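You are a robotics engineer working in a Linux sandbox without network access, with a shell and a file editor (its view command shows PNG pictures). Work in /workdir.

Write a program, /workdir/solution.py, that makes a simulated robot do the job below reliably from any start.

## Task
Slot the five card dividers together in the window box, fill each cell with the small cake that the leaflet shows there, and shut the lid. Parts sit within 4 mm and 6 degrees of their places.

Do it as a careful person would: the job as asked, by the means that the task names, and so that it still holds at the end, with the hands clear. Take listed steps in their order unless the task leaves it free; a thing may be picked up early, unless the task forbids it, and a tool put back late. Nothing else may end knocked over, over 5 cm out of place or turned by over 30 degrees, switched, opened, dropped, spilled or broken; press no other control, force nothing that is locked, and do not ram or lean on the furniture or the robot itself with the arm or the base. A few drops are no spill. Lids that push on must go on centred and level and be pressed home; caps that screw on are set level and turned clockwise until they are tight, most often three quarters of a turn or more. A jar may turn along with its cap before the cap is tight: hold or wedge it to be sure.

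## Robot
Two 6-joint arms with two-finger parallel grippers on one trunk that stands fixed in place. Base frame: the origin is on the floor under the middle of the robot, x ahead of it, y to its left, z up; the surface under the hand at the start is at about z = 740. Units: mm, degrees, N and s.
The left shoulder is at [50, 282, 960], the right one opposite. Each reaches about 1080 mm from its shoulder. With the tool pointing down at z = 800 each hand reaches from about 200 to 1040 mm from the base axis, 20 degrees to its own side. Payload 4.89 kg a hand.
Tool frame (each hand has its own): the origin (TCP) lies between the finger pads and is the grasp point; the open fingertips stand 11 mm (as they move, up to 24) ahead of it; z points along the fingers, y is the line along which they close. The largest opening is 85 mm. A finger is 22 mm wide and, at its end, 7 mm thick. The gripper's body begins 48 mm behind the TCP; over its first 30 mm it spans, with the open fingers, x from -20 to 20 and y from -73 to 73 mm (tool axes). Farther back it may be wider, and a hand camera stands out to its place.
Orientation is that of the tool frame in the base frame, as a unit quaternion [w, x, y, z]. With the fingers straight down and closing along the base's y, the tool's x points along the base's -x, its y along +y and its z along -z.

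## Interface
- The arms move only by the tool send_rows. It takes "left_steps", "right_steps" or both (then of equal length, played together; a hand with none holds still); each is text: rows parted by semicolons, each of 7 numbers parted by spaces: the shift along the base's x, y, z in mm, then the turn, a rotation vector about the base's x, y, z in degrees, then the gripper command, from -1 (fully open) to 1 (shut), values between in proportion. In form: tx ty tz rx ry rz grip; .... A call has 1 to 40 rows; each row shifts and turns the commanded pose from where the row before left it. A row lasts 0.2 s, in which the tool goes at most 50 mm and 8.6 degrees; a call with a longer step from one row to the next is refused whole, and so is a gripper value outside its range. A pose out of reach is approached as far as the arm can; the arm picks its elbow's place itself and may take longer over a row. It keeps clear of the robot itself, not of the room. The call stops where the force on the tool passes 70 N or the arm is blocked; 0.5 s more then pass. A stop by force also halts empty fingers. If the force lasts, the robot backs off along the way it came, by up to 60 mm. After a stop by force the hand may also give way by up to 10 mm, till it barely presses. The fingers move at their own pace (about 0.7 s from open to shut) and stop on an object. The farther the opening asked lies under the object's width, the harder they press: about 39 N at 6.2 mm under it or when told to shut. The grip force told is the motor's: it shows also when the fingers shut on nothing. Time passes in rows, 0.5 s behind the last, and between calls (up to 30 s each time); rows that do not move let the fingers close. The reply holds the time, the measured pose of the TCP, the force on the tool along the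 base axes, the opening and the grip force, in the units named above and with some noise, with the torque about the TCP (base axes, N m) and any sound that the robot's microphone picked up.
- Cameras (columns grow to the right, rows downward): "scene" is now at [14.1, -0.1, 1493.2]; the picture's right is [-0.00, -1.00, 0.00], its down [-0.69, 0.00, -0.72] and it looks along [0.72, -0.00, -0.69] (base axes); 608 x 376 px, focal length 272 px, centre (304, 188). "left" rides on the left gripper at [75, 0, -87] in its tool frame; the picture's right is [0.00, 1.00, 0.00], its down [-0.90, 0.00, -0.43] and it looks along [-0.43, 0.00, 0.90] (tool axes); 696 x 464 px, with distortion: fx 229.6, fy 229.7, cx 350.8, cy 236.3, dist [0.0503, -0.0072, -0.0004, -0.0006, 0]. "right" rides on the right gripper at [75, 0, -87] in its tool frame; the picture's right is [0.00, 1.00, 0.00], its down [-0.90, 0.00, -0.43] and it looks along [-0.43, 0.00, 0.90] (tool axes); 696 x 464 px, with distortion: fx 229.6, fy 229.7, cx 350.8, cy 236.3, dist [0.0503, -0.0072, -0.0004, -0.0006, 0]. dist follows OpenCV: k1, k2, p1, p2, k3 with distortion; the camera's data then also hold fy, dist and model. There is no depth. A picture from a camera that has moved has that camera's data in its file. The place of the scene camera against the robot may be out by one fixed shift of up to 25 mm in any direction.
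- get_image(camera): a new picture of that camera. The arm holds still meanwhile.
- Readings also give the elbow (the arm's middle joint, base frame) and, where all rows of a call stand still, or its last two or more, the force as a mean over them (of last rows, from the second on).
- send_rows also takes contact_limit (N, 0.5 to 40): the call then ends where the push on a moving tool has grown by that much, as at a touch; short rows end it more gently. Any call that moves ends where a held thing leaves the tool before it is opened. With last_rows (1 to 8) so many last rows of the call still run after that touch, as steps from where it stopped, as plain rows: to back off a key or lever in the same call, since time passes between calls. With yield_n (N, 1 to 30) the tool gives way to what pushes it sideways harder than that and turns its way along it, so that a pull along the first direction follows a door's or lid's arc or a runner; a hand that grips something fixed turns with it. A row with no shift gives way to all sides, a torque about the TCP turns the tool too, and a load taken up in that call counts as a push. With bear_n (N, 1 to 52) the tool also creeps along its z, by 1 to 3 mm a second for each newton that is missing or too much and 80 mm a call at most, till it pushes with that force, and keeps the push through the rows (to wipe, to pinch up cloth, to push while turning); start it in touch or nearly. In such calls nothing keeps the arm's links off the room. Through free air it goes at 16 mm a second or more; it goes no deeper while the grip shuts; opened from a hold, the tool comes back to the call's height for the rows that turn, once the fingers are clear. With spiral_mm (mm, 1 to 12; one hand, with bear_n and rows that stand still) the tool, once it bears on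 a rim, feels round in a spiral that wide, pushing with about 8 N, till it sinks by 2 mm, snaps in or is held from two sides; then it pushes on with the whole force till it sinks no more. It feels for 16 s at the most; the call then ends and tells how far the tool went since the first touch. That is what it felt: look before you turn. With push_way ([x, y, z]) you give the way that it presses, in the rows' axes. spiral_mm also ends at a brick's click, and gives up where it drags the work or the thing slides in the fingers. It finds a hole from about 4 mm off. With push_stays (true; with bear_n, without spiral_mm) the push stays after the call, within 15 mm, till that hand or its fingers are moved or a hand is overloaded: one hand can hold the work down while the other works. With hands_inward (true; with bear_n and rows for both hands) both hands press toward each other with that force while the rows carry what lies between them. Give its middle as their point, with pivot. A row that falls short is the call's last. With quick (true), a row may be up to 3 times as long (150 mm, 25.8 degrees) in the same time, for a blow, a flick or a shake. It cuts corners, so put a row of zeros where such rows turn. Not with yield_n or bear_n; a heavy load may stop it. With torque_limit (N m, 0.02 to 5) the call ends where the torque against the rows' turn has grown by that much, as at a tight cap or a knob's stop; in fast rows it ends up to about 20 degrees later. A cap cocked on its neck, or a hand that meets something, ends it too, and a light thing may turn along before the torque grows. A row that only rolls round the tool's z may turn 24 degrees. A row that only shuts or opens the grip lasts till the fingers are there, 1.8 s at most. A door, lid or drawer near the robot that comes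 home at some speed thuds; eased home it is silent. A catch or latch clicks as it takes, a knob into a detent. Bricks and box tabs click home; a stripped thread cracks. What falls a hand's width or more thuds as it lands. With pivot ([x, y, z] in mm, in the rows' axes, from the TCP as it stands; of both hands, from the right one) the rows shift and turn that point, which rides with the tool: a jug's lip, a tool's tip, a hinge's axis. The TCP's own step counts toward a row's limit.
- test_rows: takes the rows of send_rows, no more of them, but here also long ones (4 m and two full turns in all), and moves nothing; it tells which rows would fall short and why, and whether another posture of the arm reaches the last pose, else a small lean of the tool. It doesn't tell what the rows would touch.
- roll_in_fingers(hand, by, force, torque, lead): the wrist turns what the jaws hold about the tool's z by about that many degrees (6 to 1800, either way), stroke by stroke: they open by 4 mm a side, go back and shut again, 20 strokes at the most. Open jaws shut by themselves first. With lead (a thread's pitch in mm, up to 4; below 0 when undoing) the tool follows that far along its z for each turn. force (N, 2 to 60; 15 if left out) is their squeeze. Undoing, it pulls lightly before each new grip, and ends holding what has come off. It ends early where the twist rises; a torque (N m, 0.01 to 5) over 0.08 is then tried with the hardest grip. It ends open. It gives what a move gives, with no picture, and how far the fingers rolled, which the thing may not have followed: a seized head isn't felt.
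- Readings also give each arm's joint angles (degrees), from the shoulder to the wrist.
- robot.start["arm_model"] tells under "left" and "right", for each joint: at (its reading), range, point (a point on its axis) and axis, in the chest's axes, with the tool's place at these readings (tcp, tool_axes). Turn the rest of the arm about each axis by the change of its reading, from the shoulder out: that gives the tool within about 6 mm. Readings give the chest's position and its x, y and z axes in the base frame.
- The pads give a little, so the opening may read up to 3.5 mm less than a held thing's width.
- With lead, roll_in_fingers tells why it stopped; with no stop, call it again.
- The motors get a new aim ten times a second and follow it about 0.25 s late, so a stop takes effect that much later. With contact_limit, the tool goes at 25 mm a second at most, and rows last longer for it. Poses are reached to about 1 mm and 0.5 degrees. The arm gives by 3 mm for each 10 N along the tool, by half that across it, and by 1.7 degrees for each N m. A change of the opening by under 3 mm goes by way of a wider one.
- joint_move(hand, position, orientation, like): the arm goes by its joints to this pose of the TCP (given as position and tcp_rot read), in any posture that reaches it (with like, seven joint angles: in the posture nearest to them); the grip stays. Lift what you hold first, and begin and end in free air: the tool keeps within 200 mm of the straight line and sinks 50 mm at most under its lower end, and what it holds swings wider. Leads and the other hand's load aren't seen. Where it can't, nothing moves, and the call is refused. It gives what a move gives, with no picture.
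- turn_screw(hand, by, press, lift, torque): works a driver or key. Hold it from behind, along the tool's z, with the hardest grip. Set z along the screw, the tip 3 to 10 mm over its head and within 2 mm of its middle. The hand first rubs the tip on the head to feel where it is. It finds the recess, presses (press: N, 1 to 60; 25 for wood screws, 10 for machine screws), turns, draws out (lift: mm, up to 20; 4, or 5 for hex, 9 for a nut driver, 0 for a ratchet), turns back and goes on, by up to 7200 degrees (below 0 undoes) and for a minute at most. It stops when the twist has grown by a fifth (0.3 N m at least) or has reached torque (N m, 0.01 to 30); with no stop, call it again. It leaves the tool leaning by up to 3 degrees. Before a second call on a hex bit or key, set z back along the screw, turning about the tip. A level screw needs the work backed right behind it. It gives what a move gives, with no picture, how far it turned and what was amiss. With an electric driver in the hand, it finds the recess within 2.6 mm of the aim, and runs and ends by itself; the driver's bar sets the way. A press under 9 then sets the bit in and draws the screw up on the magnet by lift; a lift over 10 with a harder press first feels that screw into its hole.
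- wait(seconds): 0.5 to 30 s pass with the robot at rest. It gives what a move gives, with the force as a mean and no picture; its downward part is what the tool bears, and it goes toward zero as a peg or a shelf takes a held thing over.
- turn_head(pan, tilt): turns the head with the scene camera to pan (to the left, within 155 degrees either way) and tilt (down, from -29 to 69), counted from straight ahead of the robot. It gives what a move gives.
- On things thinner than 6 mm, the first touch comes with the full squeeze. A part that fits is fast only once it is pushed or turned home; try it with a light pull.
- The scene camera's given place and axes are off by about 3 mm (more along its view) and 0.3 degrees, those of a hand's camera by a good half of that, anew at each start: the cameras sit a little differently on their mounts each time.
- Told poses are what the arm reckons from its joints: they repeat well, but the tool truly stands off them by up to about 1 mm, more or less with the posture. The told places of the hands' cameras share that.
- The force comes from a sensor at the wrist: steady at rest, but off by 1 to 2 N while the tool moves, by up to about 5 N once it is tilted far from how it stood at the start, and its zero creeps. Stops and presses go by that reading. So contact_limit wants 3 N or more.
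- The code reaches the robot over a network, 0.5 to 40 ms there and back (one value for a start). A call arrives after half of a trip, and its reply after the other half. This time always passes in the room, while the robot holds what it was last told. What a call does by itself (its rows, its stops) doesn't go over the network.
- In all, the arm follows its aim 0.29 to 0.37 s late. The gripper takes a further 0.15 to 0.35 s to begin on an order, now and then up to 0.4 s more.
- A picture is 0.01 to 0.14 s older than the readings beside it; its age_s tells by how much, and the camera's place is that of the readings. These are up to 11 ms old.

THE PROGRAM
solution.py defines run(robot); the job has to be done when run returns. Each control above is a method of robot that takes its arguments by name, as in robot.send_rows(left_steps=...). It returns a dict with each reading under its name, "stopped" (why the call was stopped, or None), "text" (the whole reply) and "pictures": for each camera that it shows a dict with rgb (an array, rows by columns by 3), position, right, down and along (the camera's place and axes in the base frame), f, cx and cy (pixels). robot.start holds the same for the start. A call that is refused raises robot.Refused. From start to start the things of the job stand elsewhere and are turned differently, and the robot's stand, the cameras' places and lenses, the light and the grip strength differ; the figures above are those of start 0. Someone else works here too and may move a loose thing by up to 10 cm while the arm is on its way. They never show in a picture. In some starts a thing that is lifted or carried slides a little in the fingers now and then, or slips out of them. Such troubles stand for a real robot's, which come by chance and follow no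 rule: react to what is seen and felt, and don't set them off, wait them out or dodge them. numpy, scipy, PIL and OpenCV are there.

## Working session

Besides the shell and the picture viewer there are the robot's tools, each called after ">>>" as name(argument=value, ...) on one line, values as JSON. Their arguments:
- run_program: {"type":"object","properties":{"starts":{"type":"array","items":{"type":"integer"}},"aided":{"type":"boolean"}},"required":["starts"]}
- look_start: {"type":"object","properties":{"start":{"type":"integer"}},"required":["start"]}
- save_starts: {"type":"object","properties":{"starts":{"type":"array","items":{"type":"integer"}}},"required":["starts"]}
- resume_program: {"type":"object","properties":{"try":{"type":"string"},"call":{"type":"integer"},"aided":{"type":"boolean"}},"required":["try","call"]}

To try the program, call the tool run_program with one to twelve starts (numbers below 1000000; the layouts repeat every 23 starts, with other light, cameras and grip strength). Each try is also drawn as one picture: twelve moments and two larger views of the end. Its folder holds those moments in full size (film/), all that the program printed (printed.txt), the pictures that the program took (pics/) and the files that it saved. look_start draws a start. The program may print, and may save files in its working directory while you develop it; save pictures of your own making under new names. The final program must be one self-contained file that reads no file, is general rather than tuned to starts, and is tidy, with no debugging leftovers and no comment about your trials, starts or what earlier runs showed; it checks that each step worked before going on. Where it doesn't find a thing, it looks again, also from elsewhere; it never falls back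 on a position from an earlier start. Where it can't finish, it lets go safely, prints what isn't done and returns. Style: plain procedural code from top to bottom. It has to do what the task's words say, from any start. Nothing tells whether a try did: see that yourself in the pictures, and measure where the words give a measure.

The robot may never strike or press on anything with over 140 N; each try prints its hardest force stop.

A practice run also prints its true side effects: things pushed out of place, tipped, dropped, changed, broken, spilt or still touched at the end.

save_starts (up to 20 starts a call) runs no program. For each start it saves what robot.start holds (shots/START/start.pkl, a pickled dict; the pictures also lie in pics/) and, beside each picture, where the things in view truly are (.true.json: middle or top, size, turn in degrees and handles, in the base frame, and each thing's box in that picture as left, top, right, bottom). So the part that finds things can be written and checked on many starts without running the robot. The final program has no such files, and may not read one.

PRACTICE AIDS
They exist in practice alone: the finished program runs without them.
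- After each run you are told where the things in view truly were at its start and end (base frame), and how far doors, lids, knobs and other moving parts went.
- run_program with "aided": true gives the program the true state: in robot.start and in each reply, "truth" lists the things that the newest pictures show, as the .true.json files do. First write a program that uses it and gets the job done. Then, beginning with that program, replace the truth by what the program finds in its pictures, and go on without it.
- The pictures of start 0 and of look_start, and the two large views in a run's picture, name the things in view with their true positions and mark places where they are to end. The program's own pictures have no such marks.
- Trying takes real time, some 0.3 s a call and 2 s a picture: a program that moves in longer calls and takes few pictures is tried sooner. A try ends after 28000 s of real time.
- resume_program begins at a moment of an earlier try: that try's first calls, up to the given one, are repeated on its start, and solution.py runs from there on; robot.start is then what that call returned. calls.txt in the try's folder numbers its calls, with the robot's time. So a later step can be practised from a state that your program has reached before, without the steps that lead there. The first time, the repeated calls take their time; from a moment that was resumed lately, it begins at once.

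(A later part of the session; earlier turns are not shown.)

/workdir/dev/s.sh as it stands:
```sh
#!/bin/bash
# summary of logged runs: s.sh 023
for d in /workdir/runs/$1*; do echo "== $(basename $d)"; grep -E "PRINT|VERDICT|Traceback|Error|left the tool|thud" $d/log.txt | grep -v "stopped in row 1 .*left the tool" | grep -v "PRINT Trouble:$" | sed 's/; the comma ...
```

>>> run_program(starts=[125,130,131,132,133,134,135,136,137,138,139,140], aided=true)

```text
start 125: the program ran to its end; ended at 1112 s after 755 calls; force stops 0; side effects: none; picture: runs/029_start125/film.png
truly, at the start (base frame, mm): window box middle [862.0, -63.0, 775.0], turned -90.0 degrees; long divider middle [786.0, -253.0, 766.0], turned 0.0 degrees; short divider middle [711.0, -292.0, 766.0], turned 0.0 degrees; short divider middle [712.0, -330.0, 766.0], turned 0.0 degrees; short divider middle [712.0, -368.0, 766.0], turned 0.0 degrees; short divider middle [712.0, -406.0, 766.0], turned 0.0 degrees; steamed cake middle [642.0, 279.0, 771.0], turned -24.0 degrees; steamed cake middle [660.0, -91.0, 771.0], turned 63.0 degrees; sesame ball middle [842.0, -508.0, 759.0], turned -94.0 degrees; sesame ball middle [916.0, 363.0, 759.0], turned 82.0 degrees; coconut cake middle [759.0, 210.0, 771.0], turned -127.0 degrees; coconut cake middle [902.0, -443.0, 759.0], turned 0.0 degrees; chocolate cake middle [737.0, -24.0, 771.0], turned 52.0 degrees; chocolate cake middle [771.0, 316.0, 759.0], turned -55.0 degrees; yam cake middle [728.0, -163.0, 771.0], turned 119.0 degrees; yam cake middle [1024.0, -337.0, 759.0], turned -52.0 degrees
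truly, at the end (base frame, mm): window box middle [777.0, 6.0, 775.0], turned -69.0 degrees; long divider middle [777.0, 6.0, 769.0], turned -69.0 degrees; short divider middle [744.0, 90.0, 769.0], turned 21.0 degrees; short divider middle [766.0, 34.0, 769.0], turned 22.0 degrees; short divider middle [788.0, -22.0, 769.0], turned 21.0 degrees; short divider middle [809.0, -78.0, 769.0], turned 22.0 degrees; steamed cake middle [763.0, 128.0, 774.0], turned 42.0 degrees; steamed cake middle [705.0, 107.0, 774.0], turned 39.0 degrees; sesame ball middle [785.0, 73.0, 774.0], turned -89.0 degrees; sesame ball middle [725.0, 50.0, 774.0], turned -26.0 degrees; coconut cake middle [806.0, 19.0, 774.0], turned -92.0 degrees; coconut cake middle [747.0, -5.0, 774.0], turned -71.0 degrees; chocolate cake middle [769.0, -61.0, 774.0], turned 61.0 degrees; chocolate cake middle [829.0, -38.0, 774.0], turned 26.0 degrees; yam cake middle [791.0, -119.0, 774.0], turned 7.0 degrees; yam cake middle [849.0, -95.0, 774.0], turned 100.0 degrees
Trouble: no hand gets a view of [1157. -671.  759.]
Trouble: the right hand was stopped: stopped in row 14 (right hand): the held thing left the tool; the commanded pose is now the measured one
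Trouble: the cake has slid in the fingers

start 130: the program ran to its end; ended at 1038 s after 713 calls; force stops 0; side effects: none; picture: runs/029_start130/film.png
truly, at the start (base frame, mm): window box middle [822.0, 27.0, 775.0], turned 157.0 degrees; long divider middle [788.0, -160.0, 766.0], turned 0.0 degrees; short divider middle [713.0, -198.0, 766.0], turned 0.0 degrees; short divider middle [713.0, -236.0, 766.0], turned 0.0 degrees; short divider middle [713.0, -274.0, 766.0], turned 0.0 degrees; short divider middle [713.0, -312.0, 766.0], turned 0.0 degrees; steamed cake middle [895.0, 415.0, 759.0], turned -116.0 degrees; steamed cake middle [732.0, 411.0, 764.0], turned 170.0 degrees; sesame ball middle [920.0, -373.0, 759.0], turned 130.0 degrees; sesame ball middle [1016.0, 351.0, 759.0], turned -99.0 degrees; coconut cake middle [709.0, 341.0, 771.0], turned -4.0 degrees; coconut cake middle [712.0, -393.0, 759.0], turned -171.0 degrees; chocolate cake middle [1024.0, 281.0, 761.0], turned -114.0 degrees; chocolate cake middle [812.0, 414.0, 759.0], turned -24.0 degrees; yam cake middle [852.0, -262.0, 771.0], turned 161.0 degrees; yam cake middle [812.0, -383.0, 759.0], turned -44.0 degrees
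truly, at the end (base frame, mm): window box middle [744.0, 90.0, 775.0], turned 147.0 degrees; long divider middle [744.0, 89.0, 769.0], turned -33.0 degrees; short divider middle [820.0, 40.0, 769.0], turned 57.0 degrees; short divider middle [770.0, 73.0, 769.0], turned 57.0 degrees; short divider middle [719.0, 105.0, 769.0], turned 57.0 degrees; short divider middle [668.0, 138.0, 769.0], turned 57.0 degrees; steamed cake middle [827.0, -1.0, 774.0], turned -134.0 degrees; steamed cake middle [859.0, 50.0, 774.0], turned 180.0 degrees; sesame ball middle [778.0, 32.0, 774.0], turned 35.0 degrees; sesame ball middle [810.0, 84.0, 774.0], turned 121.0 degrees; coconut cake middle [726.0, 64.0, 774.0], turned -97.0 degrees; coconut cake middle [761.0, 114.0, 774.0], turned -141.0 degrees; chocolate cake middle [711.0, 149.0, 774.0], turned 113.0 degrees; chocolate cake middle [676.0, 97.0, 774.0], turned -60.0 degrees; yam cake middle [661.0, 183.0, 774.0], turned -96.0 degrees; yam cake middle [626.0, 129.0, 774.0], turned 149.0 degrees
Trouble: no hand gets a view of [1033.  630.  759.]
Trouble: no hand gets a view of [1035.  632.  759.]

start 131: the program ran to its end; ended at 927 s after 671 calls; force stops 0; side effects: none; picture: runs/029_start131/film.png
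truly, at the start (base frame, mm): window box middle [866.0, -20.0, 775.0], turned -90.0 degrees; long divider middle [788.0, -210.0, 766.0], turned 0.0 degrees; short divider middle [713.0, -248.0, 766.0], turned 0.0 degrees; short divider middle [713.0, -286.0, 766.0], turned 0.0 degrees; short divider middle [713.0, -324.0, 766.0], turned 0.0 degrees; short divider middle [713.0, -362.0, 766.0], turned 0.0 degrees; steamed cake middle [696.0, 14.0, 771.0], turned -158.0 degrees; steamed cake middle [658.0, 316.0, 771.0], turned -146.0 degrees; sesame ball middle [743.0, -451.0, 759.0], turned 14.0 degrees; sesame ball middle [743.0, 404.0, 759.0], turned 55.0 degrees; coconut cake middle [869.0, 209.0, 771.0], turned 65.0 degrees; coconut cake middle [907.0, -446.0, 759.0], turned 86.0 degrees; chocolate cake middle [676.0, 120.0, 771.0], turned 154.0 degrees; chocolate cake middle [756.0, -118.0, 771.0], turned -9.0 degrees; yam cake middle [985.0, -401.0, 759.0], turned -85.0 degrees; yam cake middle [686.0, -135.0, 771.0], turned 77.0 degrees
truly, at the end (base frame, mm): window box middle [831.0, -24.0, 775.0], turned -70.0 degrees; long divider middle [831.0, -25.0, 769.0], turned -70.0 degrees; short divider middle [801.0, 60.0, 769.0], turned 20.0 degrees; short divider middle [821.0, 3.0, 769.0], turned 19.0 degrees; short divider middle [841.0, -53.0, 769.0], turned 20.0 degrees; short divider middle [861.0, -109.0, 769.0], turned 19.0 degrees; steamed cake middle [762.0, 79.0, 774.0], turned 172.0 degrees; steamed cake middle [820.0, 96.0, 774.0], turned -84.0 degrees; sesame ball middle [781.0, 21.0, 774.0], turned 16.0 degrees; sesame ball middle [840.0, 42.0, 774.0], turned -11.0 degrees; coconut cake middle [860.0, -13.0, 774.0], turned 173.0 degrees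; coconut cake middle [802.0, -35.0, 774.0], turned 89.0 degrees; chocolate cake middle [823.0, -90.0, 774.0], turned 158.0 degrees; chocolate cake middle [880.0, -70.0, 774.0], turned -7.0 degrees; yam cake middle [902.0, -126.0, 774.0], turned -108.0 degrees; yam cake middle [844.0, -150.0, 774.0], turned -38.0 degrees
Trouble: the right hand was stopped: stopped in row 2 (right hand): the held thing left the tool; the commanded pose is now the measured one
Trouble: the left hand was stopped: stopped in row 6 (left hand): the held thing left the tool; the commanded pose is now the measured one
Trouble: the cake has slid in the fingers

start 132: the program ran to its end; ended at 1054 s after 686 calls; force stops 0; side effects: none; picture: runs/029_start132/film.png
truly, at the start (base frame, mm): window box middle [879.0, -112.0, 775.0], turned 27.0 degrees; long divider middle [788.0, -260.0, 766.0], turned 0.0 degrees; short divider middle [713.0, -298.0, 766.0], turned 0.0 degrees; short divider middle [713.0, -336.0, 766.0], turned 0.0 degrees; short divider middle [713.0, -374.0, 766.0], turned 0.0 degrees; short divider middle [713.0, -412.0, 766.0], turned 0.0 degrees; steamed cake middle [919.0, 327.0, 761.0], turned -47.0 degrees; steamed cake middle [1024.0, 174.0, 759.0], turned 6.0 degrees; sesame ball middle [977.0, -460.0, 759.0], turned -28.0 degrees; sesame ball middle [945.0, 111.0, 771.0], turned 47.0 degrees; coconut cake middle [789.0, 202.0, 771.0], turned -104.0 degrees; coconut cake middle [780.0, -469.0, 759.0], turned 111.0 degrees; chocolate cake middle [666.0, 164.0, 771.0], turned 20.0 degrees; chocolate cake middle [766.0, 276.0, 771.0], turned 16.0 degrees; yam cake middle [936.0, -315.0, 771.0], turned -141.0 degrees; yam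 cake middle [656.0, -179.0, 771.0], turned -37.0 degrees
truly, at the end (base frame, mm): window box middle [804.0, -28.0, 775.0], turned 107.0 degrees; long divider middle [803.0, -28.0, 769.0], turned -73.0 degrees; short divider middle [830.0, -113.0, 769.0], turned 18.0 degrees; short divider middle [812.0, -56.0, 769.0], turned 17.0 degrees; short divider middle [794.0, 1.0, 769.0], turned 18.0 degrees; short divider middle [777.0, 58.0, 769.0], turned 17.0 degrees; steamed cake middle [868.0, -134.0, 774.0], turned -174.0 degrees; steamed cake middle [810.0, -149.0, 774.0], turned -107.0 degrees; sesame ball middle [852.0, -75.0, 774.0], turned -27.0 degrees; sesame ball middle [791.0, -95.0, 774.0], turned -86.0 degrees; coconut cake middle [774.0, -37.0, 774.0], turned 125.0 degrees; coconut cake middle [834.0, -18.0, 774.0], turned 101.0 degrees; chocolate cake middle [757.0, 20.0, 774.0], turned -82.0 degrees; chocolate cake middle [816.0, 39.0, 774.0], turned 16.0 degrees; yam cake middle [737.0, 76.0, 774.0], turned 8.0 degrees; yam cake middle [800.0, 97.0, 774.0], turned 28.0 degrees
Trouble: a cake is not where it was

start 133: the program ran to its end; ended at 87 s after 69 calls; force stops 0; side effects: none; picture: runs/029_start133/film.png
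truly, at the start (base frame, mm): window box middle [894.0, 96.0, 775.0], turned 148.0 degrees; long divider middle [777.0, -108.0, 766.0], turned 0.0 degrees; short divider middle [702.0, -146.0, 766.0], turned 0.0 degrees; short divider middle [702.0, -184.0, 766.0], turned 0.0 degrees; short divider middle [702.0, -222.0, 766.0], turned 0.0 degrees; short divider middle [701.0, -260.0, 766.0], turned 0.0 degrees; steamed cake middle [830.0, 467.0, 759.0], turned -76.0 degrees; steamed cake middle [642.0, 105.0, 771.0], turned -95.0 degrees; sesame ball middle [839.0, -317.0, 759.0], turned 32.0 degrees; sesame ball middle [694.0, 250.0, 771.0], turned -86.0 degrees; coconut cake middle [625.0, 37.0, 771.0], turned 56.0 degrees; coconut cake middle [642.0, -62.0, 771.0], turned -103.0 degrees; chocolate cake middle [670.0, 463.0, 764.0], turned 139.0 degrees; chocolate cake middle [827.0, 402.0, 771.0], turned 1.0 degrees; yam cake middle [919.0, -271.0, 771.0], turned 43.0 degrees; yam cake middle [700.0, -307.0, 759.0], turned 164.0 degrees
truly, at the end (base frame, mm): window box middle [894.0, 96.0, 775.0], turned 148.0 degrees; long divider middle [777.0, -108.0, 766.0], turned 0.0 degrees; short divider middle [702.0, -146.0, 766.0], turned 0.0 degrees; short divider middle [702.0, -184.0, 766.0], turned 0.0 degrees; short divider middle [702.0, -222.0, 766.0], turned 0.0 degrees; short divider middle [701.0, -260.0, 766.0], turned 0.0 degrees; steamed cake middle [830.0, 467.0, 759.0], turned -76.0 degrees; steamed cake middle [642.0, 105.0, 771.0], turned -95.0 degrees; sesame ball middle [839.0, -317.0, 759.0], turned 32.0 degrees; sesame ball middle [694.0, 250.0, 771.0], turned -86.0 degrees; coconut cake middle [625.0, 37.0, 771.0], turned 56.0 degrees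; coconut cake middle [642.0, -62.0, 771.0], turned -103.0 degrees; chocolate cake middle [670.0, 463.0, 764.0], turned 139.0 degrees; chocolate cake middle [827.0, 402.0, 771.0], turned 1.0 degrees; yam cake middle [919.0, -271.0, 771.0], turned 43.0 degrees; yam cake middle [700.0, -307.0, 759.0], turned 164.0 degrees
Not done: the box and the dividers are not all to be seen

start 134: the program ran to its end; ended at 767 s after 482 calls; force stops 0; side effects: none; picture: runs/029_start134/film.png
truly, at the start (base frame, mm): window box middle [839.0, 100.0, 775.0], turned -4.0 degrees; long divider middle [788.0, -110.0, 766.0], turned 0.0 degrees; short divider middle [713.0, -148.0, 766.0], turned 0.0 degrees; short divider middle [713.0, -186.0, 766.0], turned 0.0 degrees; short divider middle [713.0, -224.0, 766.0], turned 0.0 degrees; short divider middle [713.0, -262.0, 766.0], turned 0.0 degrees; steamed cake middle [701.0, 303.0, 771.0], turned -10.0 degrees; steamed cake middle [917.0, 460.0, 759.0], turned -1.0 degrees; sesame ball middle [784.0, -348.0, 759.0], turned 157.0 degrees; sesame ball middle [804.0, 427.0, 771.0], turned -42.0 degrees; coconut cake middle [947.0, 388.0, 771.0], turned -32.0 degrees; coconut cake middle [908.0, -152.0, 771.0], turned 96.0 degrees; chocolate cake middle [733.0, 461.0, 759.0], turned 89.0 degrees; chocolate cake middle [786.0, -17.0, 771.0], turned 83.0 degrees; yam cake middle [979.0, -282.0, 759.0], turned -72.0 degrees; yam cake middle [983.0, -129.0, 759.0], turned 39.0 degrees
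truly, at the end (base frame, mm): window box middle [740.0, 94.0, 775.0], turned -3.0 degrees; long divider middle [739.0, 95.0, 769.0], turned -3.0 degrees; short divider middle [649.0, 100.0, 769.0], turned 87.0 degrees; short divider middle [709.0, 96.0, 769.0], turned 87.0 degrees; short divider middle [769.0, 93.0, 769.0], turned 87.0 degrees; short divider middle [829.0, 90.0, 769.0], turned 87.0 degrees; steamed cake middle [619.0, 70.0, 774.0], turned -86.0 degrees; steamed cake middle [621.0, 130.0, 774.0], turned -152.0 degrees; sesame ball middle [677.0, 66.0, 774.0], turned 93.0 degrees; sesame ball middle [680.0, 128.0, 774.0], turned 17.0 degrees; coconut cake middle [740.0, 125.0, 774.0], turned 23.0 degrees; coconut cake middle [736.0, 62.0, 774.0], turned 34.0 degrees; chocolate cake middle [798.0, 60.0, 774.0], turned 102.0 degrees; chocolate cake middle [799.0, 123.0, 774.0], turned 93.0 degrees; yam cake middle [858.0, 58.0, 774.0], turned -31.0 degrees; yam cake middle [862.0, 119.0, 774.0], turned 80.0 degrees

start 135: the program crashed; ended at 388 s after 238 calls; force stops 0; side effects: none; picture: runs/029_start135/film.png
truly, at the start (base frame, mm): window box middle [826.0, -68.0, 775.0], turned -130.0 degrees; long divider middle [788.0, -260.0, 766.0], turned 0.0 degrees; short divider middle [713.0, -298.0, 766.0], turned 0.0 degrees; short divider middle [713.0, -336.0, 766.0], turned 0.0 degrees; short divider middle [713.0, -374.0, 766.0], turned 0.0 degrees; short divider middle [713.0, -412.0, 766.0], turned 0.0 degrees; steamed cake middle [779.0, 365.0, 759.0], turned 84.0 degrees; steamed cake middle [679.0, 181.0, 771.0], turned -52.0 degrees; sesame ball middle [872.0, -475.0, 759.0], turned -19.0 degrees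; sesame ball middle [712.0, 278.0, 771.0], turned 173.0 degrees; coconut cake middle [905.0, 356.0, 759.0], turned 171.0 degrees; coconut cake middle [673.0, -501.0, 759.0], turned -65.0 degrees; chocolate cake middle [911.0, 220.0, 771.0], turned 14.0 degrees; chocolate cake middle [637.0, 310.0, 764.0], turned 85.0 degrees; yam cake middle [787.0, -504.0, 759.0], turned 24.0 degrees; yam cake middle [985.0, -325.0, 759.0], turned -154.0 degrees
truly, at the end (base frame, mm): window box middle [737.0, -41.0, 775.0], turned -139.0 degrees; long divider middle [736.0, -41.0, 769.0], turned -139.0 degrees; short divider middle [804.0, 18.0, 769.0], turned -49.0 degrees; short divider middle [759.0, -21.0, 769.0], turned -49.0 degrees; short divider middle [713.0, -60.0, 769.0], turned -49.0 degrees; short divider middle [667.0, -100.0, 769.0], turned -50.0 degrees; steamed cake middle [646.0, 271.0, 773.0], turned -47.0 degrees; steamed cake middle [679.0, 181.0, 771.0], turned -52.0 degrees; sesame ball middle [872.0, -475.0, 759.0], turned -19.0 degrees; sesame ball middle [712.0, 278.0, 771.0], turned 173.0 degrees; coconut cake middle [905.0, 356.0, 759.0], turned 171.0 degrees; coconut cake middle [673.0, -501.0, 759.0], turned -65.0 degrees; chocolate cake middle [911.0, 220.0, 771.0], turned 14.0 degrees; chocolate cake middle [653.0, 87.0, 771.0], turned 84.0 degrees; yam cake middle [787.0, -504.0, 759.0], turned 24.0 degrees; yam cake middle [985.0, -325.0, 759.0], turned -154.0 degrees
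truly, parts that move: window box lid turns from 0 (shut) to 125 (open) degrees: 125.9 at the start, 125.9 to 126.9 on the way, 126.9 at the end; door turns from 0 (shut) to 100 (open) degrees: 0 at the start, 0 to 0 on the way, 0 at the end; door lever turns from 0 (shut) to 40 (open) degrees: -0 at the start, -0 to -0 on the way, -0 at the end
Trouble: the left hand was stopped: stopped in row 5 (left hand): the arm was blocked (arm near the robot's body); the commanded pose is now the measured one
Not done: the left hand was stopped: it fell short
Traceback (most recent call last):
  File "solution.py", line 1890, in run
    _run(Spy(robot))
    ~~~~^^^^^^^^^^^^
  File "solution.py", line 1798, in run
    travel(hand, rest_pose(hand), alone=False)
    ~~~~~~^^^^^^^^^^^^^^^^^^^^^^^^^^^^^^^^^^^^
  File "solution.py", line 470, in travel
    raise Trouble("the %s hand was stopped: %s" % (hand, stop))
<run_path>.Trouble: the left hand was stopped: it fell short

start 136: the program crashed; ended at 580 s after 376 calls; force stops 0; side effects: none; picture: runs/029_start136/film.png
truly, at the start (base frame, mm): window box middle [899.0, -49.0, 775.0], turned 84.0 degrees; long divider middle [788.0, -260.0, 766.0], turned 0.0 degrees; short divider middle [713.0, -298.0, 766.0], turned 0.0 degrees; short divider middle [713.0, -336.0, 766.0], turned 0.0 degrees; short divider middle [713.0, -374.0, 766.0], turned 0.0 degrees; short divider middle [713.0, -412.0, 766.0], turned 0.0 degrees; steamed cake middle [677.0, 185.0, 771.0], turned 32.0 degrees; steamed cake middle [777.0, 316.0, 759.0], turned 125.0 degrees; sesame ball middle [897.0, -307.0, 771.0], turned 28.0 degrees; sesame ball middle [939.0, 237.0, 771.0], turned 67.0 degrees; coconut cake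 middle [736.0, 84.0, 771.0], turned -114.0 degrees; coconut cake middle [698.0, -125.0, 771.0], turned 33.0 degrees; chocolate cake middle [653.0, 78.0, 771.0], turned 138.0 degrees; chocolate cake middle [638.0, -43.0, 771.0], turned -39.0 degrees; yam cake middle [696.0, -506.0, 759.0], turned -67.0 degrees; yam cake middle [918.0, -372.0, 771.0], turned -173.0 degrees
truly, at the end (base frame, mm): window box middle [790.0, -51.0, 775.0], turned 37.0 degrees; long divider middle [789.0, -52.0, 769.0], turned 37.0 degrees; short divider middle [718.0, -106.0, 769.0], turned -53.0 degrees; short divider middle [765.0, -70.0, 769.0], turned -53.0 degrees; short divider middle [813.0, -34.0, 769.0], turned -53.0 degrees; short divider middle [861.0, 2.0, 769.0], turned -53.0 degrees; steamed cake middle [678.0, 181.0, 771.0], turned 33.0 degrees; steamed cake middle [777.0, 316.0, 759.0], turned 125.0 degrees; sesame ball middle [897.0, -308.0, 771.0], turned 28.0 degrees; sesame ball middle [939.0, 236.0, 771.0], turned 67.0 degrees; coconut cake middle [736.0, 84.0, 771.0], turned -114.0 degrees; coconut cake middle [742.0, 155.0, 771.0], turned 53.0 degrees; chocolate cake middle [653.0, 78.0, 771.0], turned 138.0 degrees; chocolate cake middle [763.0, 221.0, 771.0], turned -39.0 degrees; yam cake middle [696.0, -506.0, 759.0], turned -67.0 degrees; yam cake middle [918.0, -373.0, 771.0], turned -173.0 degrees
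Trouble: the box is not where it was
Trouble: the divider does not find its slots
Trouble: the left hand was stopped: stopped in row 1 (left hand): the held thing left the tool; the commanded pose is now the measured one
Not done: the left hand finds no way to [ 740.  380. 1010.    0.   10.]
Traceback (most recent call last):
  File "solution.py", line 1890, in run
    _run(Spy(robot))
    ~~~~^^^^^^^^^^^^
  File "solution.py", line 1798, in run
    travel(hand, rest_pose(hand), alone=False)
    ~~~~~~^^^^^^^^^^^^^^^^^^^^^^^^^^^^^^^^^^^^
  File "solution.py", line 460, in travel
    raise Trouble("the %s hand finds no way to %s" % (hand, np.round(goal)))
<run_path>.Trouble: the left hand finds no way to [ 330.  400. 1140.    0.    0.]

start 137: the program ran to its end; ended at 878 s after 597 calls; force stops 0; side effects: none; picture: runs/029_start137/film.png
truly, at the start (base frame, mm): window box middle [928.0, -168.0, 775.0], turned 180.0 degrees; long divider middle [788.0, -260.0, 766.0], turned 0.0 degrees; short divider middle [713.0, -298.0, 766.0], turned 0.0 degrees; short divider middle [713.0, -336.0, 766.0], turned 0.0 degrees; short divider middle [713.0, -374.0, 766.0], turned 0.0 degrees; short divider middle [713.0, -412.0, 766.0], turned 0.0 degrees; steamed cake middle [868.0, 234.0, 771.0], turned 32.0 degrees; steamed cake middle [885.0, -60.0, 771.0], turned -98.0 degrees; sesame ball middle [816.0, -408.0, 771.0], turned -81.0 degrees; sesame ball middle [701.0, 310.0, 759.0], turned 91.0 degrees; coconut cake middle [741.0, -27.0, 771.0], turned -154.0 degrees; coconut cake middle [792.0, -492.0, 759.0], turned -46.0 degrees; chocolate cake middle [974.0, 163.0, 759.0], turned -97.0 degrees; chocolate cake middle [824.0, -37.0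, 771.0], turned 172.0 degrees; yam cake middle [703.0, -461.0, 759.0], turned -179.0 degrees; yam cake middle [654.0, -106.0, 771.0], turned -179.0 degrees
truly, at the end (base frame, mm): window box middle [786.0, -58.0, 775.0], turned -110.0 degrees; long divider middle [786.0, -57.0, 769.0], turned 70.0 degrees; short divider middle [816.0, 27.0, 769.0], turned -20.0 degrees; short divider middle [796.0, -29.0, 769.0], turned -19.0 degrees; short divider middle [776.0, -86.0, 769.0], turned -19.0 degrees; short divider middle [756.0, -142.0, 769.0], turned -19.0 degrees; steamed cake middle [856.0, 44.0, 774.0], turned 58.0 degrees; steamed cake middle [797.0, 64.0, 774.0], turned 16.0 degrees; sesame ball middle [777.0, 10.0, 774.0], turned -82.0 degrees; sesame ball middle [836.0, -13.0, 774.0], turned -4.0 degrees; coconut cake middle [757.0, -48.0, 774.0], turned -158.0 degrees; coconut cake middle [816.0, -68.0, 774.0], turned -52.0 degrees; chocolate cake middle [737.0, -104.0, 774.0], turned -104.0 degrees; chocolate cake middle [796.0, -123.0, 774.0], turned 163.0 degrees; yam cake middle [717.0, -163.0, 774.0], turned -31.0 degrees; yam cake middle [777.0, -182.0, 774.0], turned 116.0 degrees

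start 138: the program ran to its end; ended at 1341 s after 865 calls; force stops 0; side effects: none; picture: runs/029_start138/film.png
truly, at the start (base frame, mm): window box middle [835.0, 80.0, 775.0], turned 94.0 degrees; long divider middle [774.0, -108.0, 766.0], turned 0.0 degrees; short divider middle [699.0, -146.0, 766.0], turned 0.0 degrees; short divider middle [698.0, -184.0, 766.0], turned 0.0 degrees; short divider middle [698.0, -222.0, 766.0], turned 0.0 degrees; short divider middle [698.0, -260.0, 766.0], turned 0.0 degrees; steamed cake middle [888.0, 464.0, 759.0], turned 85.0 degrees; steamed cake middle [777.0, 373.0, 771.0], turned 27.0 degrees; sesame ball middle [899.0, -212.0, 771.0], turned 158.0 degrees; sesame ball middle [686.0, 217.0, 771.0], turned 58.0 degrees; coconut cake middle [1004.0, 360.0, 759.0], turned -13.0 degrees; coconut cake middle [716.0, -309.0, 759.0], turned -138.0 degrees; chocolate cake middle [703.0, 115.0, 771.0], turned -119.0 degrees; chocolate cake middle [701.0, 389.0, 771.0], turned -12.0 degrees; yam cake middle [686.0, -43.0, 771.0], turned 151.0 degrees; yam cake middle [844.0, -349.0, 759.0], turned -87.0 degrees
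truly, at the end (base frame, mm): window box middle [700.0, 167.0, 775.0], turned 115.0 degrees; long divider middle [701.0, 166.0, 769.0], turned -65.0 degrees; short divider middle [739.0, 85.0, 769.0], turned 25.0 degrees; short divider middle [713.0, 139.0, 769.0], turned 25.0 degrees; short divider middle [688.0, 194.0, 769.0], turned 25.0 degrees; short divider middle [663.0, 247.0, 769.0], turned -155.0 degrees; steamed cake middle [724.0, 46.0, 774.0], turned 51.0 degrees; steamed cake middle [779.0, 71.0, 774.0], turned 7.0 degrees; sesame ball middle [699.0, 99.0, 774.0], turned 32.0 degrees; sesame ball middle [754.0, 125.0, 774.0], turned 32.0 degrees; coconut cake middle [729.0, 178.0, 774.0], turned -103.0 degrees; coconut cake middle [673.0, 152.0, 774.0], turned 37.0 degrees; chocolate cake middle [635.0, -420.0, 759.0], turned -143.0 degrees; chocolate cake middle [701.0, 389.0, 771.0], turned -12.0 degrees; yam cake middle [686.0, -43.0, 771.0], turned 151.0 degrees; yam cake middle [844.0, -349.0, 759.0], turned -87.0 degrees
Trouble: the divider does not find its slots
Trouble: a cake is not where it was
Trouble: the cake does not go down into its cell
Trouble: no coconut cake can be brought to its cell
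Trouble: no coconut cake can be brought to its cell
Trouble: no coconut cake can be brought to its cell
Trouble: no coconut cake can be brought to its cell
Not done: no coconut cake can be brought to its cell

start 139: the program ran to its end; ended at 1365 s after 948 calls; force stops 0; side effects: none; picture: runs/029_start139/film.png
truly, at the start (base frame, mm): window box middle [795.0, 72.0, 775.0], turned 1.0 degrees; long divider middle [788.0, -60.0, 766.0], turned 0.0 degrees; short divider middle [713.0, -98.0, 766.0], turned 0.0 degrees; short divider middle [713.0, -136.0, 766.0], turned 0.0 degrees; short divider middle [713.0, -174.0, 766.0], turned 0.0 degrees; short divider middle [713.0, -212.0, 766.0], turned 0.0 degrees; steamed cake middle [653.0, 317.0, 771.0], turned -24.0 degrees; steamed cake middle [740.0, 215.0, 771.0], turned 43.0 degrees; sesame ball middle [939.0, -168.0, 771.0], turned 11.0 degrees; sesame ball middle [972.0, 413.0, 759.0], turned -47.0 degrees; coconut cake middle [724.0, 350.0, 771.0], turned -66.0 degrees; coconut cake middle [836.0, -306.0, 759.0], turned 156.0 degrees; chocolate cake middle [920.0, 339.0, 771.0], turned 86.0 degrees; chocolate cake middle [655.0, 249.0, 771.0], turned -103.0 degrees; yam cake middle [764.0, -260.0, 759.0], turned -40.0 degrees; yam cake middle [913.0, -304.0, 759.0], turned -76.0 degrees
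truly, at the end (base frame, mm): window box middle [742.0, 52.0, 775.0], turned -9.0 degrees; long divider middle [743.0, 53.0, 769.0], turned -9.0 degrees; short divider middle [654.0, 67.0, 769.0], turned 81.0 degrees; short divider middle [713.0, 57.0, 769.0], turned 81.0 degrees; short divider middle [772.0, 48.0, 769.0], turned 81.0 degrees; short divider middle [832.0, 39.0, 769.0], turned 81.0 degrees; steamed cake middle [618.0, 40.0, 774.0], turned -137.0 degrees; steamed cake middle [629.0, 102.0, 774.0], turned 168.0 degrees; sesame ball middle [688.0, 91.0, 774.0], turned 63.0 degrees; sesame ball middle [677.0, 31.0, 774.0], turned 19.0 degrees; coconut cake middle [743.0, 13.0, 776.0], turned -1.0 degrees; coconut cake middle [747.0, 83.0, 774.0], turned 133.0 degrees; chocolate cake middle [920.0, 339.0, 771.0], turned 86.0 degrees; chocolate cake middle [655.0, 249.0, 771.0], turned -103.0 degrees; yam cake middle [763.0, -262.0, 759.0], turned -43.0 degrees; yam cake middle [719.0, -374.0, 759.0], turned -2.0 degrees
truly, parts that move: window box lid turns from 0 (shut) to 125 (open) degrees: 126.6 at the start, 126.6 to 127 on the way, 127 at the end
Trouble: the right hand was stopped: stopped in row 16 (right hand): the held thing left the tool; the commanded pose is now the measured one
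Trouble: the right hand was stopped: stopped in row 8 (right hand): the held thing left the tool; the commanded pose is now the measured one
Trouble: the left hand was stopped: stopped in row 33 (left hand): the held thing left the tool; the commanded pose is now the measured one
Trouble: no coconut cake can be brought to its cell
Trouble: no coconut cake can be brought to its cell
Trouble: no coconut cake can be brought to its cell
Trouble: no coconut cake can be brought to its cell
Trouble: no coconut cake can be brought to its cell
Not done: no coconut cake can be brought to its cell

start 140: the program ran to its end; ended at 719 s after 482 calls; force stops 0; side effects: none; picture: runs/029_start140/film.png
truly, at the start (base frame, mm): window box middle [834.0, -54.0, 775.0], turned 164.0 degrees; long divider middle [779.0, -206.0, 766.0], turned 0.0 degrees; short divider middle [704.0, -243.0, 766.0], turned 0.0 degrees; short divider middle [704.0, -281.0, 766.0], turned 0.0 degrees; short divider middle [703.0, -319.0, 766.0], turned 0.0 degrees; short divider middle [703.0, -357.0, 766.0], turned 0.0 degrees; steamed cake middle [943.0, 336.0, 771.0], turned 118.0 degrees; steamed cake middle [818.0, 279.0, 771.0], turned -158.0 degrees; sesame ball middle [889.0, -289.0, 771.0], turned -82.0 degrees; sesame ball middle [902.0, 243.0, 771.0], turned -131.0 degrees; coconut cake middle [712.0, 227.0, 771.0], turned 37.0 degrees; coconut cake middle [772.0, -422.0, 759.0], turned 24.0 degrees; chocolate cake middle [757.0, 132.0, 771.0], turned -8.0 degrees; chocolate cake middle [667.0, 93.0, 771.0], turned -68.0 degrees; yam cake middle [992.0, -293.0, 759.0], turned -46.0 degrees; yam cake middle [927.0, -424.0, 759.0], turned 164.0 degrees
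truly, at the end (base frame, mm): window box middle [824.0, -16.0, 775.0], turned -105.0 degrees; long divider middle [825.0, -17.0, 769.0], turned 75.0 degrees; short divider middle [849.0, 70.0, 769.0], turned -15.0 degrees; short divider middle [833.0, 12.0, 769.0], turned -16.0 degrees; short divider middle [817.0, -46.0, 769.0], turned -15.0 degrees; short divider middle [801.0, -104.0, 769.0], turned -15.0 degrees; steamed cake middle [823.0, 111.0, 774.0], turned -118.0 degrees; steamed cake middle [886.0, 90.0, 774.0], turned -128.0 degrees; sesame ball middle [889.0, -289.0, 771.0], turned -82.0 degrees; sesame ball middle [902.0, 243.0, 771.0], turned -131.0 degrees; coconut cake middle [712.0, 227.0, 771.0], turned 37.0 degrees; coconut cake middle [772.0, -422.0, 759.0], turned 24.0 degrees; chocolate cake middle [757.0, 132.0, 771.0], turned -8.0 degrees; chocolate cake middle [667.0, 93.0, 771.0], turned -68.0 degrees; yam cake middle [992.0, -293.0, 759.0], turned -46.0 degrees; yam cake middle [927.0, -424.0, 759.0], turned 164.0 degrees
truly, parts that move: door turns from 0 (shut) to 100 (open) degrees: 0 at the start, 0 to 0 on the way, 0 at the end; window box lid turns from 0 (shut) to 125 (open) degrees: 126.1 at the start, 126.1 to 127 on the way, 127 at the end
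Trouble: the left hand was stopped: stopped in row 21 (left hand): the held thing left the tool; the commanded pose is now the measured one
Trouble: no steamed cake can be brought to its cell
Trouble: no steamed cake can be brought to its cell
Trouble: no steamed cake can be brought to its cell
Trouble: no steamed cake can be brought to its cell
Not done: no steamed cake can be brought to its cell
```

```bash
cd /workdir
dev/s.sh 029 330 | grep -E "==|VERDICT|left the tool" | grep -v PRINT; echo; cat runs/029_start133/log.txt | cut -c1-200 | head -30
```

```text
== 029_start125
 603  1018    rows right [ 819.7 -149.2  891.1] F [-1.2  0.2 -0.6] w 39.5 g 0.1 STOP  14 (right hand): the held thing left the tool heard: thud
 754  1213  VERDICT n=15 lo(0.0,0.0,0 y-0 t0) sh(-0.2,-0.5,0 y-0 t0) sh(-0.1,-0.2,0 y1 t0) sh(0.1,0.2,0 y-0 t0) sh(-0.1,-0.4,0 y1 t0) ste(1.1,-0.1,0 t0) ste(-0.2,0.2,0 t0) ses(0.4,0.6,0 t0) ses(0.2,-1.7,0 t0) coc(-1.7,0.7,0 t0) coc(-0.5,-0.9,0 t0) cho(-0.4,-0.6,0 t0) cho(-0.2,1.7,0 t0) yam(1.7,-1.0,0 t0) yam(0.2,-0.2,0 t0)
== 029_start130
 712  1187  VERDICT n=15 lo(-0.5,0.8,0 y0 t0) sh(-1.0,0.2,0 y0 t0) sh(-1.1,-0.0,0 y0 t0) sh(-0.9,1.1,0 y0 t0) sh(-0.1,1.4,0 y0 t0) ste(0.7,-0.3,0 t0) ste(1.9,1.5,0 t0) ses(-0.2,-1.1,0 t0) ses(1.5,-0.1,0 t0) coc(0.8,0.6,0 t0) coc(-1.1,1.6,0 t0) cho(-0.1,-0.3,0 t0) cho(0.7,0.4,0 t0) yam(0.4,-1.4,0 t0) yam(0.1,1.0,0 t0)
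== 029_start131
  90   163   rows right [ 694.  -248.9  811.2] F [ 0.5  0.4 -0.1] w 0.0 g 21.7 STOP  2 (right hand): the held thing left the tool
 280   577     rows left [690.2 197.4 785.2] F [ 0.6 -1.   0.6] w 40.1 g 0.9 STOP  6 (left hand): the held thing left the tool
 327   639    rows left [700.5  20.1 891.9] F [-1.6 -1.5  1.2] w 39.6 g 0.0 STOP  6 (left hand): the held thing left the tool heard: thud
 670  1096  VERDICT n=15 lo(0.9,-0.3,0 y0 t0) sh(0.8,-0.0,0 y0 t0) sh(1.2,-0.3,0 y-1 t0) sh(0.7,-0.3,0 y0 t0) sh(0.1,-0.3,0 y-1 t0) ste(-0.2,0.6,0 t0) !!ste(3.3,-1.0,0 t0) ses(0.8,-1.0,0 t0) ses(0.9,-0.3,0 t0) coc(-0.6,0.0,0 t0) coc(0.6,-0.0,0 t0) cho(-0.5,1.3,0 t0) cho(-0.2,-0.3,0 t0) yam(-0.1,1.6,0 t0) yam(3.0,0.9,0 t0)
== 029_start132
 685  1182  VERDICT n=15 lo(0.3,1.0,0 y0 t0) sh(1.1,-0.1,0 y1 t2) sh(0.9,0.5,0 y0 t1) sh(0.7,1.1,0 y1 t0) sh(0.1,0.8,0 y0 t0) ste(-0.1,0.7,0 t0) ste(2.5,-1.5,0 t0) ses(1.0,-1.2,0 t0) ses(-0.3,1.0,0 t0) coc(0.1,0.3,0 t0) coc(0.8,-0.6,0 t0) cho(-0.4,-0.0,0 t0) cho(0.6,-0.0,0 t0) yam(-1.0,2.8,0 t0) yam(0.7,-1.6,0 t0)
== 029_start133
  68    98  VERDICT n=15 !!lo(-10.0,235.0,-2 y32 t0) !!sh(3.1,307.1,-2 y-58 t0) !!sh(-17.2,339.3,-2 y-58 t0) !!sh(22.5,371.4,-2 y-58 t0) !!sh(3.0,404.1,-2 y-58 t0) !!ste(372.3,-248.5,-14 t0) !!ste(337.8,96.0,-2 t0) !!ses(-114.1,347.5,-14 t0) !!ses(311.3,7.6,-2 t0) !!coc(195.9,162.6,-2 t0) !!coc(128.7,237.2,-2 t0) !!cho(325.4,-15
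== 029_start134
 481   911  VERDICT n=15 lo(-1.1,0.9,0 y0 t0) sh(-1.2,1.1,0 y0 t0) sh(-1.1,0.3,0 y0 t0) sh(-1.0,0.6,0 y0 t0) sh(-0.9,0.8,0 y0 t0) ste(0.5,0.5,0 t0) ste(-0.8,-1.4,0 t0) ses(-1.4,-0.3,0 t0) ses(-1.7,-0.3,0 t0) coc(-1.7,-0.0,0 t0) coc(-2.3,-1.2,0 t0) cho(-0.3,0.2,0 t0) cho(-2.6,1.1,0 t0) yam(-0.2,1.4,0 t0) yam(0.5,0.5,0 t0)
== 029_start135
== 029_start136
== 029_start137
  78   137    rows right [700.9 111.8 791. ] F [-0.9 -0.4  0.6] w 39.6 g 1.3 STOP  6 (right hand): the held thing left the tool
 596  1090  VERDICT n=15 lo(-0.9,-0.3,0 y-0 t0) sh(-0.1,-0.3,0 y-0 t0) sh(-0.7,-0.3,0 y1 t0) sh(-0.3,0.0,0 y1 t0) sh(-0.8,0.0,0 y1 t0) ste(0.4,0.6,0 t0) ste(1.4,0.3,0 t0) ses(-1.0,-0.3,0 t0) ses(0.8,0.9,0 t0) coc(0.3,0.3,0 t0) coc(-0.7,0.6,0 t0) cho(-0.2,0.3,0 t0) cho(-2.2,0.3,0 t0) yam(2.1,1.3,0 t0) yam(-0.2,2.2,0 t0)
== 029_start138
 586  1137    rows left [727.  179.2 814.7] F [-0.7  0.3 -1. ] w 39.5 g 0.0 STOP  9 (left hand): the held thing left the tool
 864  1442  VERDICT n=15 lo(-1.3,-0.5,0 y0 t0) sh(-0.8,-0.8,0 y0 t2) sh(-0.9,0.0,0 y0 t2) sh(-0.5,-0.5,0 y0 t2) sh(-1.9,-0.2,0 y0 t0) ste(0.2,-1.7,0 t0) ste(-0.4,-0.1,0 t0) ses(-1.2,-1.4,0 t0) ses(-0.9,-0.2,0 t0) coc(-2.3,0.1,0 t0) coc(-2.2,-0.2,0 t0) !!cho(-564.7,275.6,-14 t0) !!cho(140.8,-63.6,-2 t0) !!yam(-304.5,70.3,-2 t0) !
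== 029_start139
 228   447     rows right [ 751.1 -338.1  859.9] F [ 1.2  0.9 -1.8] w 40.0 g 1.5 STOP  16 (right hand): the held thing left the tool
 457   816    rows right [ 788.8 -208.1  889.8] F [ 0.1 -0.2 -0.7] w 39.7 g 0.1 STOP  8 (right hand): the held thing left the tool heard: thud
 576   987    rows left [741.8  60.4 890.4] F [-0.5 -0.1 -0.7] w 42.5 g 0.1 STOP  33 (left hand): the held thing left the tool
 947  1384  VERDICT n=15 lo(0.8,1.1,0 y0 t0) sh(0.7,0.9,0 y0 t0) sh(0.6,0.4,0 y0 t0) sh(0.3,0.8,0 y0 t0) sh(0.9,1.4,0 y0 t0) ste(-0.5,-0.4,0 t0) ste(0.5,0.5,0 t0) ses(0.5,-1.0,0 t0) ses(-0.9,-0.0,0 t0) !!coc(7.1,-7.4,2 t136) coc(0.0,0.4,0 t0) !!cho(70.4,280.5,-2 t0) !!cho(-177.0,149.8,-2 t0) !!yam(-49.6,-275.7,-14 t0) !!yam(-75.
== 029_start140
 205   453    rows left [840.7 134.1 889.2] F [-0.1  0.2 -0.2] w 42.4 g 0.1 STOP  21 (left hand): the held thing left the tool
 481   883  VERDICT n=15 lo(0.7,1.2,0 y0 t0) sh(0.5,1.4,0 y0 t3) sh(0.6,1.3,0 y-1 t1) sh(0.8,1.2,0 y0 t0) sh(0.9,1.1,0 y0 t0) !!ste(-2.2,-3.6,0 t0) ste(1.4,0.7,0 t0) !!ses(306.1,103.9,-2 t0) !!ses(-210.4,-24.3,-2 t0) !!coc(-204.7,-141.3,-2 t0) !!coc(405.3,26.3,-14 t0) !!cho(-185.0,-72.8,-2 t0) !!cho(-123.6,-149.2,-2 t0) !!yam(10

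   0     0  look_round
  27    35   fit_frame 5 [893.6  97.6 147.8] moved [-5.4  8.6  0.3] q0.28 
  27    37   fit_frame 1 [ 779.  -625.7  -79.5] moved [-1.5 -0.7 -0.7] q0.01 
  66    91   fit_frame 10 [893.8  97.3 147.7] moved [-5.2  8.3  0.2] q0.26 
  66    93   fit_frame 8 [639.1 -93.1 101.1] moved [-7.9 -0.6 -0.8] q0.02 
  66    93  PRINT Not done:
  66    93  PRINT the box and the dividers are not all to be seen
  68    98  VERDICT n=15 !!lo(-10.0,235.0,-2 y32 t0) !!sh(3.1,307.1,-2 y-58 t0) !!sh(-17.2,339.3,-2 y-58 t0) !!sh(22.5,371.4,-2 y-58 t0) !!sh(3.0,404.1,-2 y-58 t0) !!ste(372.3,-248.5,-14 t0) !!ste(337
```

```bash
cd /workdir; grep -h INHAND runs/029*/log.txt runs/027*/log.txt | grep -v divider | python3 -c "
import sys,re,numpy as np
R=[]
for l in sys.stdin:
    m=re.search(r'INHAND (\w+) \w+ \[(.*)\] tilt (\S+)',l); R.append([*map(float,m.group(2).split()),float(m.group(3))])
R=np.array(R); print(len(R),R.mean(0),R.std(0)); print(np.round(np.percentile(R,[0,1,5,50,95,99,100],axis=0),1))
"; grep -h INHAND runs/029*/log.txt | grep divider | awk '{print \$NF}' 2>/dev/null | sort | uniq -c; grep -B7 -A3 "row 33" runs/029_start139/log.txt | cut -c1-210 | head -14;  grep -B7 -A1 "row 21" runs/029_start140/log.txt | cut -c1-210 | head -10; sed -n 574,579p runs/029_start139/calls.txt; sed -n 203,207p runs/029_start140/calls.txt
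```

```text
139 [-0.47841727  0.05971223  0.21007194  0.21582734] [1.00815114 0.44442501 0.53715142 0.46088108]
[[-3.3 -0.9 -1.3  0. ]
 [-3.3 -0.9 -1.1  0. ]
 [-1.9 -0.6 -0.8  0. ]
 [-0.5  0.   0.3  0. ]
 [ 1.1  0.7  1.   1. ]
 [ 1.5  1.1  1.3  1. ]
 [ 3.5  1.2  1.4  3. ]]
 552   947     rows right [ 808.5 -364.8  768.5] F [-1.9  0.3  3.1] w 39.7 g 1.2 
 563   963    = inspect None <coconut [ 806.7 -350.7  759. ] t0 q0.77 table>TRUE(cocon [ 807. -351.  759.] yaw83 t0)
 563   963   take_cake <coconut [723.9 349.  771. ] t0 q0.65 table> left [721.5 349.  794.2   0.    6. ]
 567   969    = follow_cake [-0.4  0.   0.   0.   0. ] <coconut [723.5 349.1 771. ] t0 q0.65 table>TRUE(cocon [724. 350. 771.] yaw-66 t0)
 570   972    = follow_cake [-0.1  0.4  0.   0.   0. ] <coconut [723.4 349.5 771. ] t0 q0.65 table>TRUE(cocon [724. 350. 771.] yaw-66 t0)
 575   979    = lift_cake None w 39.1 g 1.6
 575   979   lower_cake <coconut [723.4 349.5 771. ] t0 q0.65 hand> left 4
 576   987    rows left [741.8  60.4 890.4] F [-0.5 -0.1 -0.7] w 42.5 g 0.1 STOP stopped in row 33 (left hand): the held thing left the tool; the commanded pose is now the measured one
 576   987  PRINT Trouble:
 576   987  PRINT the left hand was stopped: stopped in row 33 (left hand): the held thing left the tool; the commanded pose is now the measured one
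 576   987  free_hand left
 583   992  free_hand right
 584   992  look_round
 193   433    fit_level <steamed [887.8  90.9 773.5] t0 q0.71 cell> moved [ 1.9 -0.6  0. ] inbox [-119.9   33.   773.5] TRUE(steam [886.  90. 774.] yaw-128 t0)
 193   433  fill_cell 1
 193   433   take_cake <steamed [942.9 336.3 771. ] t0 q0.78 table> left [940.4 336.3 794.2   0.    6. ]
 196   437    = follow_cake [0. 0. 0. 0. 0.] <steamed [942.9 336.3 771. ] t0 q0.78 table>TRUE(steam [943. 336. 771.] yaw118 t0)
 199   440    = follow_cake [-0.  -0.3  0.   0.   0. ] <steamed [942.8 336.  771. ] t0 q0.78 table>TRUE(steam [943. 336. 771.] yaw118 t0)
 204   447    = lift_cake None w 38.8 g 2.1
 204   447   lower_cake <steamed [942.8 336.  771. ] t0 q0.78 hand> left 1
 205   453    rows left [840.7 134.1 889.2] F [-0.1  0.2 -0.2] w 42.4 g 0.1 STOP stopped in row 21 (left hand): the held thing left the tool; the commanded pose is now the measured one
 205   453  PRINT Trouble:
 205   453  PRINT the left hand was stopped: stopped in row 21 (left hand): the held thing left the tool; the commanded pose is now the measured one
574 861.6 s send_rows
575 862.9 s send_rows
576 870.0 s send_rows
577 870.9 s send_rows
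578 871.8 s send_rows
579 872.7 s send_rows
203 321.0 s send_rows
204 322.3 s send_rows
205 327.1 s send_rows
206 328.8 s send_rows
207 329.7 s send_rows
```

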